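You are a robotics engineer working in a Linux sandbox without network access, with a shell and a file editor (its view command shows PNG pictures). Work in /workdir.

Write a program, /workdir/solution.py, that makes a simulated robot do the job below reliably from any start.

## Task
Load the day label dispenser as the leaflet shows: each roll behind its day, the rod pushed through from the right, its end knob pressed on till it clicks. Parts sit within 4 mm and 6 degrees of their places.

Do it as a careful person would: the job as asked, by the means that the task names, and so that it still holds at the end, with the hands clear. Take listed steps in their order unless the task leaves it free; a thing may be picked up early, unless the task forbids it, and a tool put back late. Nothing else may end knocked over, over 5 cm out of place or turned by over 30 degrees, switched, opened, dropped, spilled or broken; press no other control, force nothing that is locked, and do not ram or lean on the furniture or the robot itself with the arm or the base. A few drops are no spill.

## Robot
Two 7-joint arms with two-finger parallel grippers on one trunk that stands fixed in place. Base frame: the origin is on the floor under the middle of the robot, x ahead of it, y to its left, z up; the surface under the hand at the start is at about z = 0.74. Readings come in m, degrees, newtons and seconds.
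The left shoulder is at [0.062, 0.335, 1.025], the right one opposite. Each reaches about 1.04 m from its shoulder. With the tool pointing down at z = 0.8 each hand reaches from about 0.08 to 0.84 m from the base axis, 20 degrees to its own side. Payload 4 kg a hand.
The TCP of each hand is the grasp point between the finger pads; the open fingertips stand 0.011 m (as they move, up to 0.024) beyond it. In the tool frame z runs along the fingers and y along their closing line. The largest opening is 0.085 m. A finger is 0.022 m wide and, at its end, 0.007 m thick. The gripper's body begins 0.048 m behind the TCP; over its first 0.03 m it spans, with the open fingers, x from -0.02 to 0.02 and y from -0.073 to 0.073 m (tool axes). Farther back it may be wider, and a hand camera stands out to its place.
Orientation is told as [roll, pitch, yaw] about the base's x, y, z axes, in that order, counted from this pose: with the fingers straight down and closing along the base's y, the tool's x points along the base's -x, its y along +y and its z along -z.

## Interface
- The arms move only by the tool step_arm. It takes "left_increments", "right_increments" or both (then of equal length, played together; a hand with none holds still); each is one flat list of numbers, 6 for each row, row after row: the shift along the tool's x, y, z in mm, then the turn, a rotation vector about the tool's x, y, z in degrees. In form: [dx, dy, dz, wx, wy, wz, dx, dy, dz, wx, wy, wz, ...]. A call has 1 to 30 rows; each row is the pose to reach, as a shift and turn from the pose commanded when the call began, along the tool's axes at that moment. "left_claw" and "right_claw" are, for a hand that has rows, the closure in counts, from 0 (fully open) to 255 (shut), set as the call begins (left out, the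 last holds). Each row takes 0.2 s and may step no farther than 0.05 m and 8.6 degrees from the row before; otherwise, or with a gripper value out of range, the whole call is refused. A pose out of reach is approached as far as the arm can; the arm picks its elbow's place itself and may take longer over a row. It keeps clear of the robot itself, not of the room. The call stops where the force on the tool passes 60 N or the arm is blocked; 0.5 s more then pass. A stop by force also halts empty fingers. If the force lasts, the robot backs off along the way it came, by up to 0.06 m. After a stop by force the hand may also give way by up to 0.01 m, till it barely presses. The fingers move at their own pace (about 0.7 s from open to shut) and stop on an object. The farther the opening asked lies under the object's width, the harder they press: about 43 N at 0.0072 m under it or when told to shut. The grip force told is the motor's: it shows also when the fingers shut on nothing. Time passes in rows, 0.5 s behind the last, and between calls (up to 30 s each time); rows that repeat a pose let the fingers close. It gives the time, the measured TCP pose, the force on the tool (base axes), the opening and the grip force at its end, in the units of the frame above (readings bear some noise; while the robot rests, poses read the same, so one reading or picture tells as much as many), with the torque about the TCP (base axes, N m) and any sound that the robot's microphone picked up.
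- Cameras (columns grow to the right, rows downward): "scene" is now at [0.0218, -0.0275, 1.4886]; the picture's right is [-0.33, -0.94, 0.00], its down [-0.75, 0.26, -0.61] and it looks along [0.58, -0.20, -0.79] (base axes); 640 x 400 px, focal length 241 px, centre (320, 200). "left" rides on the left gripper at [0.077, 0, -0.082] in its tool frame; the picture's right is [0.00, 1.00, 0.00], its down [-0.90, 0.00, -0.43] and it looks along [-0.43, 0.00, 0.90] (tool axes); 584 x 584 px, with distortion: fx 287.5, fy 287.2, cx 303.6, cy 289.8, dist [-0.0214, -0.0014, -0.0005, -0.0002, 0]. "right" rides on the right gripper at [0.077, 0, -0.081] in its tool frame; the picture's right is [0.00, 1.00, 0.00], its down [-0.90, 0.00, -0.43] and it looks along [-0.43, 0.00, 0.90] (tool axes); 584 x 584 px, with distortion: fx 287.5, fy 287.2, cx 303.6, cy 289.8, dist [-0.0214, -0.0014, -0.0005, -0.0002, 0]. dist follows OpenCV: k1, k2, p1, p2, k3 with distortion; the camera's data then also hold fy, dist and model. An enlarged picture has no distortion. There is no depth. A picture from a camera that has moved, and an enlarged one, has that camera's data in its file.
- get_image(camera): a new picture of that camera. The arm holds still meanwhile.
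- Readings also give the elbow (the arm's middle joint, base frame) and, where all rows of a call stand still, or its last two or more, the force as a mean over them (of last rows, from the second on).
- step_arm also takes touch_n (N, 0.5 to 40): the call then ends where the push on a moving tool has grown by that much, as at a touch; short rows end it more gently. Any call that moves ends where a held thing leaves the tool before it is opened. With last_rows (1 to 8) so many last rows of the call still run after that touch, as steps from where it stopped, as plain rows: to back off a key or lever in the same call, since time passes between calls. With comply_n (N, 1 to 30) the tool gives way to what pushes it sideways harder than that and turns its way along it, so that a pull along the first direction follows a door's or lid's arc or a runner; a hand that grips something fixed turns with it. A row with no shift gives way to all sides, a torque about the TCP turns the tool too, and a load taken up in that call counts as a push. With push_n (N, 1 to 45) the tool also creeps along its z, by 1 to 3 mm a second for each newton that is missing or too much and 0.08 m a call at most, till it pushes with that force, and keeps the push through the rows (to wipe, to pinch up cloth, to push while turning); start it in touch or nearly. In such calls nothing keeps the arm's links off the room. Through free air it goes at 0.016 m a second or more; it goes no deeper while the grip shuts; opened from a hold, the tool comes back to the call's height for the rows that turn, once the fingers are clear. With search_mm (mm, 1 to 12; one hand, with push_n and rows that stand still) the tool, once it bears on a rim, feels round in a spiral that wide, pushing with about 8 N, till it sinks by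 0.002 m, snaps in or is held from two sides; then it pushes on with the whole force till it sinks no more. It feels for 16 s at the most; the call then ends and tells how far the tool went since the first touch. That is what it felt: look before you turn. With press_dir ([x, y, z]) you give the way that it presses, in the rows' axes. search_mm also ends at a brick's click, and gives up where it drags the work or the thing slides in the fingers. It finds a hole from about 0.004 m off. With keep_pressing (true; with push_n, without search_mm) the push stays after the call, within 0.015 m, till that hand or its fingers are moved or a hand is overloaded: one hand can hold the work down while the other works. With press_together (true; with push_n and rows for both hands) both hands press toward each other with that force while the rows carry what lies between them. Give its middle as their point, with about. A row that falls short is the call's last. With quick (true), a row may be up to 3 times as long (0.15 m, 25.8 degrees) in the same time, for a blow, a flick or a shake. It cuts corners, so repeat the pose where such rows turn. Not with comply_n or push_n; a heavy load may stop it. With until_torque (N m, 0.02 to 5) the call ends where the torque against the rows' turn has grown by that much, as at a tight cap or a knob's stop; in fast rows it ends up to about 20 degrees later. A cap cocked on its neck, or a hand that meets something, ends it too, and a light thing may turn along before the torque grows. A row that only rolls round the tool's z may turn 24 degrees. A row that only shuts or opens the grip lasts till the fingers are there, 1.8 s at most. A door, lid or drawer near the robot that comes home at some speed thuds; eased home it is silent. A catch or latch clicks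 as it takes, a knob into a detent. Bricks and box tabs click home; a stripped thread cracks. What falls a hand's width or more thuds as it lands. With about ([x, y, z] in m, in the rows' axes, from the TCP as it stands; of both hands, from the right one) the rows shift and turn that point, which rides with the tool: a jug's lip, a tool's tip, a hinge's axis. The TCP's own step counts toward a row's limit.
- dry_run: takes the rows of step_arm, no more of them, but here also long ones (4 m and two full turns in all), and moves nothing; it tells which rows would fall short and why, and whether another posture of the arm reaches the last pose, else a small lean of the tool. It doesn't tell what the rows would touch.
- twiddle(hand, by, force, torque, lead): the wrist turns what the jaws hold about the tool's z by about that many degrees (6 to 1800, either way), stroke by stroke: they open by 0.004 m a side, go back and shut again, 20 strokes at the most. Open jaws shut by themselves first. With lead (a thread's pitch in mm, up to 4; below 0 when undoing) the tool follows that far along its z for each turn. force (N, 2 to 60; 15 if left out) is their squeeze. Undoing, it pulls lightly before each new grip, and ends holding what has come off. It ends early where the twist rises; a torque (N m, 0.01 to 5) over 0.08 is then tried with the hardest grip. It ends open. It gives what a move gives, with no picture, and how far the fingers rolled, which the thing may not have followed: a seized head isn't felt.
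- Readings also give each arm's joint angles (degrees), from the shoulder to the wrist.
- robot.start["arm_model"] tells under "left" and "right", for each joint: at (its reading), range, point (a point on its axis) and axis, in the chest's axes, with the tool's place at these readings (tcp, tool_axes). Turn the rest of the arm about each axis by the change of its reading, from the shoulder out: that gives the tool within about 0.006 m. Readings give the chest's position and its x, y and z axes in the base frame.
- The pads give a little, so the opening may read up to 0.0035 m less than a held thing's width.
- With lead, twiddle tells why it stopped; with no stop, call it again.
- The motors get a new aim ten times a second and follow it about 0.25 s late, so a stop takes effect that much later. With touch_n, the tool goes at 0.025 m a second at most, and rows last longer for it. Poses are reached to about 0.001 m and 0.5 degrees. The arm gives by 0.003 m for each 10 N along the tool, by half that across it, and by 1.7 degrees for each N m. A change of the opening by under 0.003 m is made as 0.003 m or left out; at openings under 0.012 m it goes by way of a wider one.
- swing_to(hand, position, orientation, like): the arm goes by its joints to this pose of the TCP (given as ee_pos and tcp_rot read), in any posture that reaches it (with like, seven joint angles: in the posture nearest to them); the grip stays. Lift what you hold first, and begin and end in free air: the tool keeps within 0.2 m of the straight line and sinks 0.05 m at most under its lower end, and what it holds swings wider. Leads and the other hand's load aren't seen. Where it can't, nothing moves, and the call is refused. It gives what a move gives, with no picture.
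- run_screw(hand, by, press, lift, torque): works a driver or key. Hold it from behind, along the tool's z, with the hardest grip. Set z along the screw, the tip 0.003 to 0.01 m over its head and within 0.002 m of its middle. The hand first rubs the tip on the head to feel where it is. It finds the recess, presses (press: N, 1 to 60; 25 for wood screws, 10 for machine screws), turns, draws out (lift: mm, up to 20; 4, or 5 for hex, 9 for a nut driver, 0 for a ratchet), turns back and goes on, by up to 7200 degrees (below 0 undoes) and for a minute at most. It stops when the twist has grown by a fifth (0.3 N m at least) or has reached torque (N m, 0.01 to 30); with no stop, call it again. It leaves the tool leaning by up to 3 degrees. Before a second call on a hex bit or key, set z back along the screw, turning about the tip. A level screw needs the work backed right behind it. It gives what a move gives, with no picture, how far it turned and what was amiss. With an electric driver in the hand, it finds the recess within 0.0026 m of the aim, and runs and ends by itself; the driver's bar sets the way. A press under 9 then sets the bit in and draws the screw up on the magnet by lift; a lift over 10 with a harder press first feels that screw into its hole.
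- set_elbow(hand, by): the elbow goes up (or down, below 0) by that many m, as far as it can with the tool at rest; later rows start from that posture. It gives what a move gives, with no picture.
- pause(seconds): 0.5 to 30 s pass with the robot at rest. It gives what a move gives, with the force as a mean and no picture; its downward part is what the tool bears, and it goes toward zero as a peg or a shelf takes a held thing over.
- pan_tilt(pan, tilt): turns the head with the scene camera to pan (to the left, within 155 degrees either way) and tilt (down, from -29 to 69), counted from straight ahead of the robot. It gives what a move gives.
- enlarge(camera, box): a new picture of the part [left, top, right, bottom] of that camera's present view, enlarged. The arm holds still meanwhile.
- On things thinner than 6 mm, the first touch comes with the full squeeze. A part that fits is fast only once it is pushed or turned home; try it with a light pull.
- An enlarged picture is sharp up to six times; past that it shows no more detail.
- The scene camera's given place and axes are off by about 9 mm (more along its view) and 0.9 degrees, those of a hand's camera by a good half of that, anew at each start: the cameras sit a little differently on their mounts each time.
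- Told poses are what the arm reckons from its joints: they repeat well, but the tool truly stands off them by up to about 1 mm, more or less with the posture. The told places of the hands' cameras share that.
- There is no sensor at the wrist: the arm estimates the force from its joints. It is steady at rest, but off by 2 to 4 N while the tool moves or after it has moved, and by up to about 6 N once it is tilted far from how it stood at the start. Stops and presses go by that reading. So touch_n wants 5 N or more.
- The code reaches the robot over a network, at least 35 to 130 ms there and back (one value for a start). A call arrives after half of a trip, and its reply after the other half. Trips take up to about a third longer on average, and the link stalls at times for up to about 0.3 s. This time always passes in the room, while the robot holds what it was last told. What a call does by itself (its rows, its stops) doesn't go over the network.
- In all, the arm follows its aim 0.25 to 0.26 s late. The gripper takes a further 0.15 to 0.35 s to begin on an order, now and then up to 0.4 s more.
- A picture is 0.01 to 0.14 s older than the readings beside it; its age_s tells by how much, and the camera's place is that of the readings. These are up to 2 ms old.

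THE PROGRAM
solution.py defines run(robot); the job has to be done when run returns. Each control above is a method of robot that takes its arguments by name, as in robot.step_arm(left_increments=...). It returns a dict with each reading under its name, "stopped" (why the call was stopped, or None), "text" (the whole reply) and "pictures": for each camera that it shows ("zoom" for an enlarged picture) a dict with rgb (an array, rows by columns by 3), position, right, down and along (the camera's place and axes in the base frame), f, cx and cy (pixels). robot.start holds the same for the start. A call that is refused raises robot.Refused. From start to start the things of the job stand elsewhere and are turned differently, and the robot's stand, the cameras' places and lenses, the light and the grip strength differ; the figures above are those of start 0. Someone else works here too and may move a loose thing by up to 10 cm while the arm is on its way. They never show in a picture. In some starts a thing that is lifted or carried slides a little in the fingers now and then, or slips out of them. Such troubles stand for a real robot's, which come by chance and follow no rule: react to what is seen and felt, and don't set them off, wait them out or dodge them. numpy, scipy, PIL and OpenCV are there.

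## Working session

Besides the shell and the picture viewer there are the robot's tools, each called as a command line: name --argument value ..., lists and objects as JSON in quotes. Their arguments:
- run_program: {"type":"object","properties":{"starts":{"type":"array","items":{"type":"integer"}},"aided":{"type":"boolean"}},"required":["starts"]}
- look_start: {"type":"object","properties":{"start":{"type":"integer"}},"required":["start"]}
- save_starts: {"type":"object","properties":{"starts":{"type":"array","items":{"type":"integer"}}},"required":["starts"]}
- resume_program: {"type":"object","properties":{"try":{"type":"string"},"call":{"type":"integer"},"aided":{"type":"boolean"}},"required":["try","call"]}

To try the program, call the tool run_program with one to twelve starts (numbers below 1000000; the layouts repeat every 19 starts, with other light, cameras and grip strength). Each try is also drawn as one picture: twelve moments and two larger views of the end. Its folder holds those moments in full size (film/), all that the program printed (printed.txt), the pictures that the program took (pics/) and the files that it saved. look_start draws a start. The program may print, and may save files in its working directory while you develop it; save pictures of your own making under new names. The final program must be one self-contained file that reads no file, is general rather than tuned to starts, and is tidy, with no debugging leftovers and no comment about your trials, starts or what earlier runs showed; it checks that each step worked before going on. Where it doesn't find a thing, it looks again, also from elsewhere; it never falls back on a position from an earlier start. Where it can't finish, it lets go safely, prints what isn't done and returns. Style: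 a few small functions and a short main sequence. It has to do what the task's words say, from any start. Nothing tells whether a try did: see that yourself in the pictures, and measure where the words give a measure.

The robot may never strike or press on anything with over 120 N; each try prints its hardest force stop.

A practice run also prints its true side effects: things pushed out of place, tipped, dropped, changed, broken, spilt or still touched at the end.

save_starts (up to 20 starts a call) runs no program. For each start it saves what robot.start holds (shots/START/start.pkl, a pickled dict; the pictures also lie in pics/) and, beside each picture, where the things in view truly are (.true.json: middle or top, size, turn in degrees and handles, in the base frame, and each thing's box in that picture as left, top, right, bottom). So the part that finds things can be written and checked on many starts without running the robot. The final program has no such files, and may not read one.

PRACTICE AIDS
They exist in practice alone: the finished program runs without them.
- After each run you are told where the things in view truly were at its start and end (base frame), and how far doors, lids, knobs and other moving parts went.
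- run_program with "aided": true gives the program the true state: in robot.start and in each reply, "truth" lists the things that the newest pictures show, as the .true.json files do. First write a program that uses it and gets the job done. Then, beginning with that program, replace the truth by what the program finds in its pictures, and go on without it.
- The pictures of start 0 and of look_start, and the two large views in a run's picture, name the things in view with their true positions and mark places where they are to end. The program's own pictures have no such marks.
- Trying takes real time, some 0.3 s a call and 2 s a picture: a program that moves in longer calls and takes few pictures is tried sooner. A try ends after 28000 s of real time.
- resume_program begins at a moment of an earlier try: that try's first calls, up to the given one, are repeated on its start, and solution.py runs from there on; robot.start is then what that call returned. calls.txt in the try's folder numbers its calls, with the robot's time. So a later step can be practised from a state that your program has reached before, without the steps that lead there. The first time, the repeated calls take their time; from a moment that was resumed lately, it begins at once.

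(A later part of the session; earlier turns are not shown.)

View /tmp/scenes0.png

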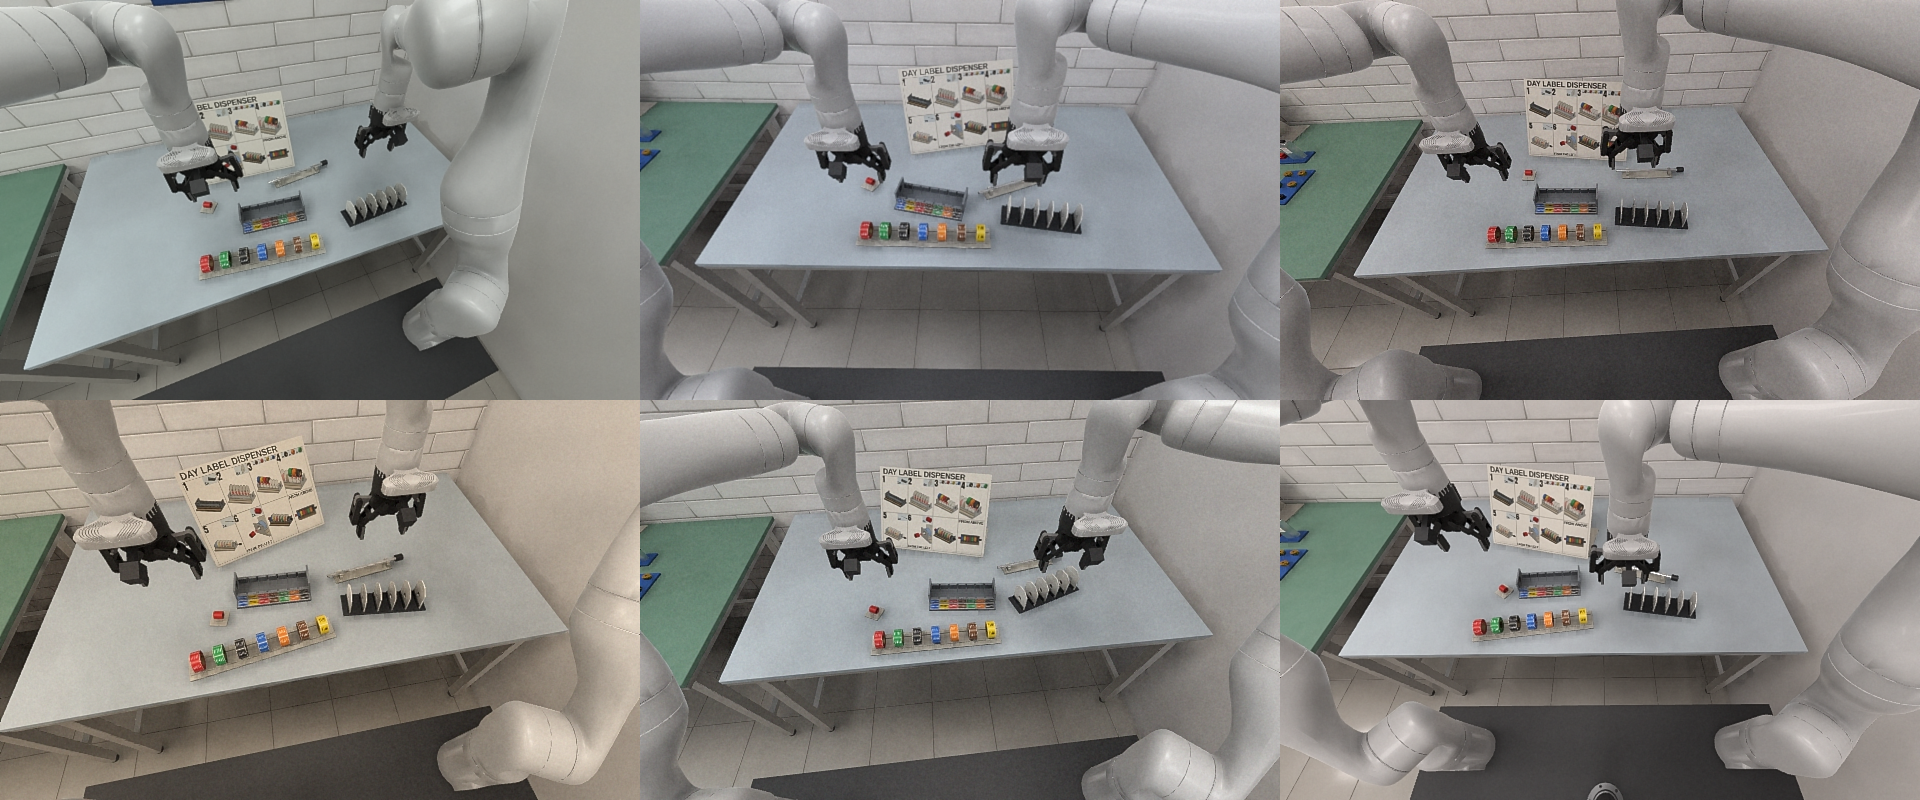

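View /tmp/scenes2.png

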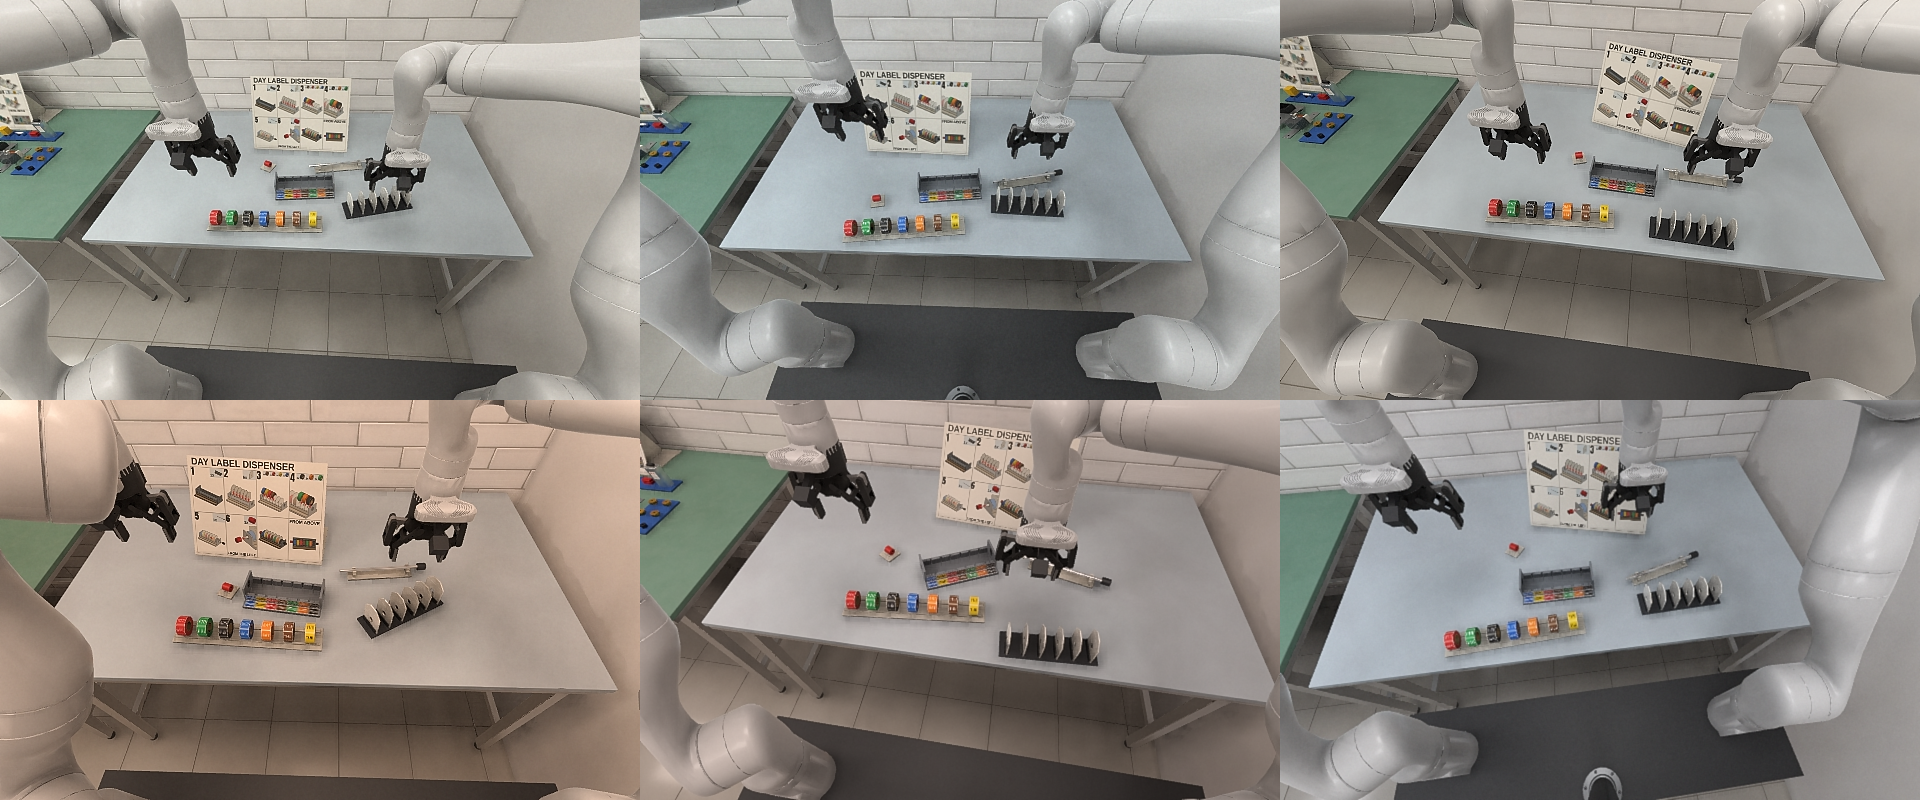

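```bash
cd /workdir; cat > lib0.py <<'E'
import numpy as np, cv2, pickle
from scipy.spatial.transform import Rotation as Rot
R0=np.diag([-1.,1,-1])
def rot(rpy): return Rot.from_euler('xyz',rpy,degrees=True).as_matrix()@R0
class Bot:
    def __init__(s,robot): s.r=robot; s.last=robot.start; s.st=dict(robot.start)
    def upd(s,r):
        s.last=r; s.st.update(r); return r
    def pose(s,h): return np.array(s.st[h+'_ee_pos']),rot(s.st[h+'_tcp_rot'])
    def rows(s,h,way,step=.04,ang=8):
        p0,Q0=s.pose(h); p,Q=p0,Q0; out=[]
        for q,R in way:
            q=np.array(q,float); rv=Rot.from_matrix(Q.T@R).as_rotvec()
            n=max(1,int(np.ceil(max(np.linalg.norm(q-p)/step,np.degrees(np.linalg.norm(rv))/ang))))
            for i in range(1,n+1):
                pi=p+(q-p)*i/n; Qi=Q@Rot.from_rotvec(rv*i/n).as_matrix()
                out.append(list(Q0.T@(pi-p0)*1000)+list(Rot.from_matrix(Q0.T@Qi).as_rotvec(degrees=True)))
            p,Q=q,R
        return out
    def go(s,h,way,claw=None,step=.04,ang=8,**k):
        rows=s.rows(h,way,step,ang)
        a={h+'_increments':[float(x) for r in rows for x in r]}
        if claw is not None: a[h+'_claw']=claw
        return s.upd(s.r.step_arm(**a,**k))
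E
cat > solution.py <<'E'
from lib0 import *
def run(robot):
    b=Bot(robot)
    r=robot.enlarge(camera='scene',box=[235,60,360,160]); print(r['text']); print({k:v for k,v in r['pictures']['zoom'].items() if k!='rgb'}, r['pictures']['zoom']['rgb'].shape)
    r=b.go('left',[([.62,.05,1.0],rot([0,-45,0]))]); print(r['text']); print(r.keys(), r['pictures'].keys())
    r=robot.get_image(camera='left'); print(r['text'])
    r=b.go('left',[([.70,.0,0.95],rot([0,-45,0]))]); print(r['text'])
    r=robot.get_image(camera='left')
E
cat lib0.py solution.py | grep -v "^from lib0" > s.py; mv s.py solution.py
```

```text
(no output)
```

run_program --starts '[4]' --aided true

```text
start 4: the program ran to its end; ended at 4 s after 5 calls; force stops 0; side effects: none; picture: runs/002_start4/film.png
truly, at the start (base frame, m): label dispenser middle [0.649, -0.075, 0.768], turned -95.0 degrees; roll divider middle [0.602, -0.265, 0.786], turned -71.0 degrees; roll divider middle [0.616, -0.305, 0.786], turned -71.0 degrees; roll divider middle [0.63, -0.344, 0.786], turned -71.0 degrees; roll divider middle [0.643, -0.384, 0.786], turned -71.0 degrees; roll divider middle [0.657, -0.424, 0.786], turned -71.0 degrees; roll divider middle [0.671, -0.463, 0.786], turned -71.0 degrees; monday label roll middle [0.49, 0.023, 0.773], turned -88.0 degrees; tuesday label roll middle [0.491, -0.145, 0.773], turned -88.0 degrees; wednesday label roll middle [0.489, 0.191, 0.773], turned -89.0 degrees; thursday label roll middle [0.49, -0.089, 0.773], turned -89.0 degrees; friday label roll middle [0.489, 0.135, 0.773], turned -88.0 degrees; saturday label roll middle [0.49, -0.033, 0.773], turned -88.0 degrees; sunday label roll middle [0.49, 0.079, 0.773], turned -89.0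 degrees; dispenser rod middle [0.784, -0.349, 0.767], turned -170.0 degrees; end knob middle [0.617, 0.224, 0.76], turned -27.0 degrees
truly, at the end (base frame, m): label dispenser middle [0.649, -0.075, 0.768], turned -95.0 degrees; roll divider middle [0.602, -0.265, 0.786], turned -71.0 degrees; roll divider middle [0.616, -0.305, 0.786], turned -71.0 degrees; roll divider middle [0.63, -0.344, 0.786], turned -71.0 degrees; roll divider middle [0.643, -0.384, 0.786], turned -71.0 degrees; roll divider middle [0.657, -0.424, 0.786], turned -71.0 degrees; roll divider middle [0.671, -0.463, 0.786], turned -71.0 degrees; monday label roll middle [0.49, 0.023, 0.773], turned -88.0 degrees; tuesday label roll middle [0.491, -0.145, 0.773], turned -88.0 degrees; wednesday label roll middle [0.489, 0.191, 0.773], turned -89.0 degrees; thursday label roll middle [0.49, -0.089, 0.773], turned -89.0 degrees; friday label roll middle [0.489, 0.135, 0.773], turned -88.0 degrees; saturday label roll middle [0.49, -0.033, 0.773], turned -88.0 degrees; sunday label roll middle [0.49, 0.079, 0.773], turned -89.0 degrees; dispenser rod middle [0.784, -0.349, 0.767], turned -170.0 degrees; end knob middle [0.617, 0.224, 0.76], turned -27.0 degrees
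4.00 times; it has an f, cx and cy of its own
{'position': array([ 0.0271, -0.0071,  1.4897]), 'right': array([-0.0845, -0.9964,  0.    ]), 'down': array([-0.781 ,  0.0662, -0.621 ]), 'along': array([ 0.6188, -0.0524, -0.7838]), 'f': 1122.1, 'cx': 410.0, 'cy': 560.0, 'age_s': 0.024} (400, 640, 3)
clock: 2.2
left_ee_pos: [0.6203, 0.0494, 1.0004]
left_tcp_rot: [-0.2, -45.0, 0.1]
left_wrist_force: [-4.2, -0.7, 0.7]
left_wrist_torque: [0.16, -0.46, -0.17]
left_opening: 0.0853
left_gripper_force: 0.2
left_joint angles: [46.1, 26.2, 9.8, 99.6, 53.6, 27.4, 98.5]
left_elbow: [0.1931, 0.1989, 1.4021]
right_ee_pos: [0.4626, -0.2855, 1.0577]
right_tcp_rot: [0.0, 0.0, 0.0]
right_wrist_force: [0.6, 1.1, -0.3]
right_wrist_torque: [-0.05, 0.05, -0.1]
right_opening: 0.0853
right_gripper_force: 0.0
right_joint angles: [-41.8, 34.7, -82.7, 87.3, 34.4, 88.0, 139.4]
right_elbow: [0.228, -0.4951, 1.3739]
left joints allow a turn about the tool's z of: [80.0, -360.0]
chest position: [0.0001, -0.0001, 1.0251]
chest axes: [[1.0, 0.0, 0.0], [0.0, 1.0, 0.0], [0.0, 0.0, 1.0]]
head pan, tilt: [-4.8, 51.6]
dict_keys(['stopped', 'text', 'clock', 'left_ee_pos', 'left_tcp_rot', 'left_wrist_force', 'left_wrist_torque', 'left_opening', 'left_gripper_force', 'left_joint angles', 'left_elbow', 'right_ee_pos', 'right_tcp_rot', 'right_wrist_force', 'right_wrist_torque', 'right_opening', 'right_gripper_force', 'right_joint angles', 'right_elbow', "left joints allow a turn about the tool's z of", 'chest position', 'chest axes', 'head pan, tilt', 'truth', 'pictures']) dict_keys([])
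taken
clock: 3.5
left_ee_pos: [0.7001, 0.0004, 0.9499]
left_tcp_rot: [0.0, -45.0, 0.1]
left_wrist_force: [-3.8, -0.3, 1.6]
left_wrist_torque: [0.09, -0.22, -0.24]
left_opening: 0.0853
left_gripper_force: 0.0
left_joint angles: [41.8, 40.6, 6.8, 83.3, 50.9, 28.2, 101.9]
left_elbow: [0.2681, 0.151, 1.3441]
right_ee_pos: [0.4625, -0.2854, 1.0578]
right_tcp_rot: [0.0, -0.1, 0.0]
right_wrist_force: [0.9, -0.2, -0.3]
right_wrist_torque: [0.12, 0.18, -0.09]
right_opening: 0.0853
right_gripper_force: 0.1
right_joint angles: [-41.8, 34.7, -82.7, 87.3, 34.4, 88.0, 139.4]
right_elbow: [0.2268, -0.4941, 1.3741]
left joints allow a turn about the tool's z of: [80.0, -360.0]
chest position: [0.0001, -0.0001, 1.0251]
chest axes: [[1.0, 0.0, 0.0], [0.0, 1.0, 0.0], [0.0, 0.0, 1.0]]
head pan, tilt: [-4.8, 51.6]
```

```bash
cd /workdir; ls -R runs; cat runs/002_start4/calls.txt
```

```text
runs:
002_start4

runs/002_start4:
calls.txt
film
film.png
pics
printed.txt
solution.py

runs/002_start4/film:
00_0s.png
01_0s.png
02_0s.png
03_0s.png
04_0s.png
05_0s.png
06_4s.png
07_4s.png
08_4s.png
09_4s.png
10_4s.png
11_4s.png

runs/002_start4/pics:
000_left.json
000_left.png
000_right.json
000_right.png
000_scene.json
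000_scene.png
001_zoom.json
001_zoom.png
003_left.json
003_left.png
005_left.json
005_left.png
1 0.1 s enlarge
2 2.2 s step_arm
3 2.3 s get_image
4 3.5 s step_arm
5 3.6 s get_image
```

View /workdir/runs/002_start4/pics/001_zoom.png

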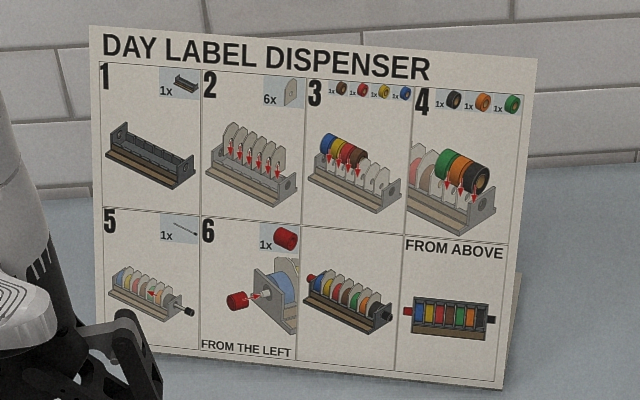

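View /workdir/runs/002_start4/pics/005_left.png

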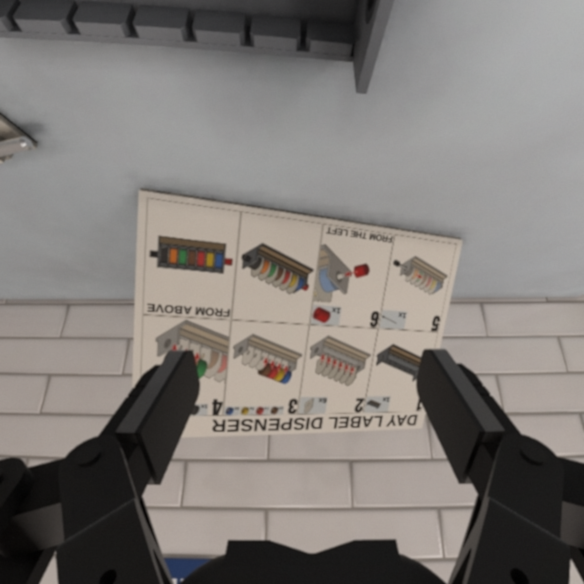

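View /workdir/runs/002_start4/film.png

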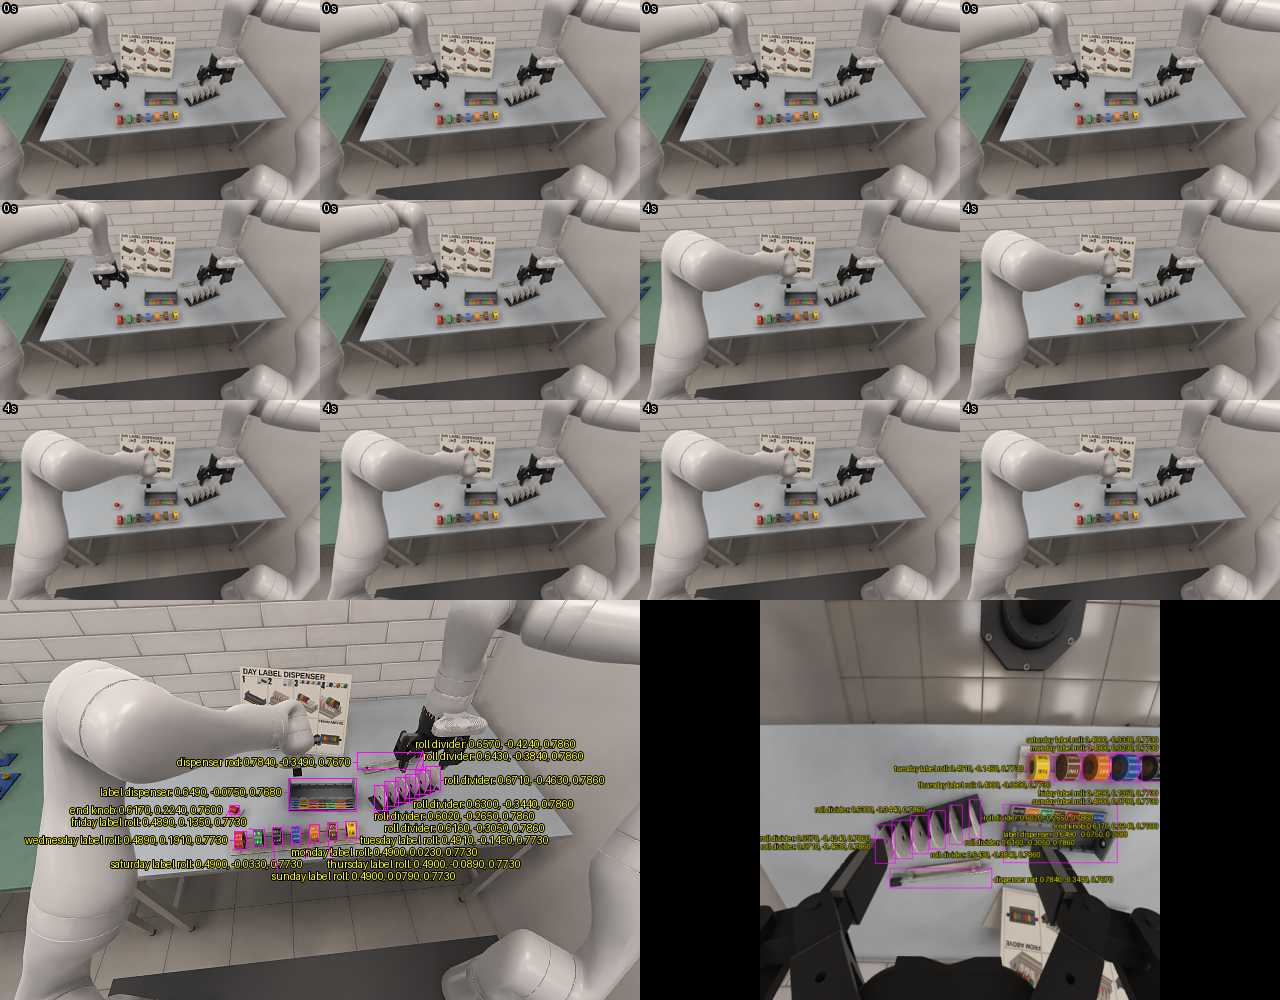

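```bash
cd /workdir; cat > t.py <<'E'
def run(robot):
    b=Bot(robot)
    def zoom(c,P,half):
        p=b.last_pic[c]
        d=np.array(P)-p['position']; z=d@p['along']; u=p['cx']+p['f']*(d@p['right'])/z; v=p['cy']+p['f']*(d@p['down'])/z
        h=max(half*p['f']/z,30)
        try: robot.enlarge(camera=c,box=[int(max(0,u-h)),int(max(0,v-h)),int(min(583,u+h)),int(min(583,v+h))])
        except robot.Refused as e: print(e)
    b.last_pic={}
    def pic(c): b.last_pic[c]=robot.get_image(camera=c)['pictures'][c]
    b.go('right',[([.45,-.45,1.05],rot([0,0,0]))])
    b.go('left',[([.70,-.05,0.98],rot([0,-65,0]))])
    pic('left')
    robot.enlarge(camera='left',box=[180,100,380,300])
    robot.enlarge(camera='left',box=[330,100,530,300])
    # dispenser from above, from front, from left
    b.go('left',[([.64,-.075,0.90],rot([0,0,-5]))]); pic('left'); zoom('left',[.649,-.075,.76],.13); zoom('left',[.655,0.0,.76],.05)
    b.go('left',[([.70,-.075,0.88],rot([0,15,-5]))]); pic('left'); zoom('left',[.649,-.075,.76],.13); zoom('left',[.655,0.0,.76],.05); zoom('left',[.645,-0.15,.76],.05)
    b.go('left',[([.60,-.075,0.88],rot([0,-20,-5]))]); pic('left'); zoom('left',[.649,-.075,.76],.13); zoom('left',[.655,0.0,.76],.05)
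    b.go('left',[([.65,.10,0.87],rot([0,-30,-95]))]); pic('left'); zoom('left',[.66,0.03,.77],.06)
    # knob
    b.go('left',[([.617,.224,0.87],rot([0,0,0]))]); pic('left'); zoom('left',[.617,.224,.76],.035)
    b.go('left',[([.617,.17,0.85],rot([0,0,0]))]); pic('left'); zoom('left',[.617,.224,.76],.035)
    b.go('left',[([.617,.30,0.85],rot([0,0,0]))]); pic('left'); zoom('left',[.617,.224,.76],.035)
    # rolls
    b.go('left',[([.52,.10,0.87],rot([0,0,0]))]); pic('left'); zoom('left',[.489,.18,.77],.05)
    b.go('left',[([.50,.25,1.0],rot([0,0,0]))])
    # dividers
    b.go('right',[([.64,-.36,0.92],rot([0,0,19]))]); pic('right'); zoom('right',[.602,-.265,.78],.06); zoom('right',[.64,-.36,.78],.06)
    b.go('right',[([.58,-.19,0.92],rot([0,-20,-71]))]); pic('right'); zoom('right',[.602,-.265,.78],.06)
    # rod
    b.go('right',[([.78,-.35,0.95],rot([0,0,10]))]); pic('right'); zoom('right',[.784,-.349,.767],.15); zoom('right',[.804,-.46,.767],.05); zoom('right',[.764,-.24,.767],.05)
E
cat lib0.py t.py > solution.py
```

```text
(no output)
```

run_program --starts '[4]' --aided true

```text
start 4: the program ran to its end; ended at 34 s after 46 calls; force stops 0; side effects: none; picture: runs/003_start4/film.png
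truly, at the start (base frame, m): label dispenser middle [0.649, -0.075, 0.768], turned -95.0 degrees; roll divider middle [0.602, -0.265, 0.786], turned -71.0 degrees; roll divider middle [0.616, -0.305, 0.786], turned -71.0 degrees; roll divider middle [0.63, -0.344, 0.786], turned -71.0 degrees; roll divider middle [0.643, -0.384, 0.786], turned -71.0 degrees; roll divider middle [0.657, -0.424, 0.786], turned -71.0 degrees; roll divider middle [0.671, -0.463, 0.786], turned -71.0 degrees; monday label roll middle [0.49, 0.023, 0.773], turned -88.0 degrees; tuesday label roll middle [0.491, -0.145, 0.773], turned -88.0 degrees; wednesday label roll middle [0.489, 0.191, 0.773], turned -89.0 degrees; thursday label roll middle [0.49, -0.089, 0.773], turned -89.0 degrees; friday label roll middle [0.489, 0.135, 0.773], turned -88.0 degrees; saturday label roll middle [0.49, -0.033, 0.773], turned -88.0 degrees; sunday label roll middle [0.49, 0.079, 0.773], turned -89.0 degrees; dispenser rod middle [0.784, -0.349, 0.767], turned -170.0 degrees; end knob middle [0.617, 0.224, 0.76], turned -27.0 degrees
truly, at the end (base frame, m): label dispenser middle [0.649, -0.075, 0.768], turned -95.0 degrees; roll divider middle [0.602, -0.265, 0.786], turned -71.0 degrees; roll divider middle [0.616, -0.305, 0.786], turned -71.0 degrees; roll divider middle [0.63, -0.344, 0.786], turned -71.0 degrees; roll divider middle [0.643, -0.384, 0.786], turned -71.0 degrees; roll divider middle [0.657, -0.424, 0.786], turned -71.0 degrees; roll divider middle [0.671, -0.463, 0.786], turned -71.0 degrees; monday label roll middle [0.49, 0.023, 0.773], turned -88.0 degrees; tuesday label roll middle [0.491, -0.145, 0.773], turned -88.0 degrees; wednesday label roll middle [0.489,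 0.191, 0.773], turned -89.0 degrees; thursday label roll middle [0.49, -0.089, 0.773], turned -89.0 degrees; friday label roll middle [0.489, 0.135, 0.773], turned -88.0 degrees; saturday label roll middle [0.49, -0.033, 0.773], turned -88.0 degrees; sunday label roll middle [0.49, 0.079, 0.773], turned -89.0 degrees; dispenser rod middle [0.784, -0.349, 0.767], turned -170.0 degrees; end knob middle [0.617, 0.224, 0.76], turned -27.0 degrees
```

```bash
cd /workdir; cat > mont.py <<'E'
import sys,os
from PIL import Image,ImageDraw
def mont(files,out,cols=3,size=None):
    ims=[Image.open(f).convert('RGB') for f in files]
    if size: ims=[im.resize((size,int(im.height*size/im.width)),Image.LANCZOS) for im in ims]
    w=max(i.width for i in ims); h=max(i.height for i in ims)
    W=Image.new('RGB',(w*min(cols,len(ims)),h*((len(ims)+cols-1)//cols)))
    for k,(im,f) in enumerate(zip(ims,files)):
        ImageDraw.Draw(im).text((3,3),os.path.basename(f),fill=(255,0,255)); W.paste(im,(w*(k%cols),h*(k//cols)))
    W.save(out)
if __name__=='__main__':
    mont(sys.argv[4:],sys.argv[1],int(sys.argv[2]),int(sys.argv[3]) or None)
E
cd runs/003_start4/pics; ls *.png | tr '\n' ' '; F=($(ls *.png | tail -n +4)); python /workdir/mont.py /tmp/a.png 3 0 ${F[@]:0:6};python /workdir/mont.py /tmp/b.png 3 0 ${F[@]:6:6}; python /workdir/mont.py /tmp/c.png 3 0 ${F[@]:12:6}; python /workdir/mont.py /tmp/d.png 3 0 ${F[@]:18:6}; python /workdir/mont.py /tmp/e.png 3 0 ${F[@]:24:9}
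```

```text
000_left.png 000_right.png 000_scene.png 003_left.png 004_zoom.png 005_zoom.png 008_left.png 009_zoom.png 010_zoom.png 012_left.png 013_zoom.png 014_zoom.png 015_zoom.png 017_left.png 018_zoom.png 019_zoom.png 022_left.png 023_zoom.png 025_left.png 026_zoom.png 028_left.png 029_zoom.png 032_left.png 033_zoom.png 035_left.png 036_zoom.png 040_right.png 041_zoom.png 042_zoom.png 045_right.png 046_zoom.png 048_right.png 049_zoom.png 050_zoom.png 051_zoom.png 
```

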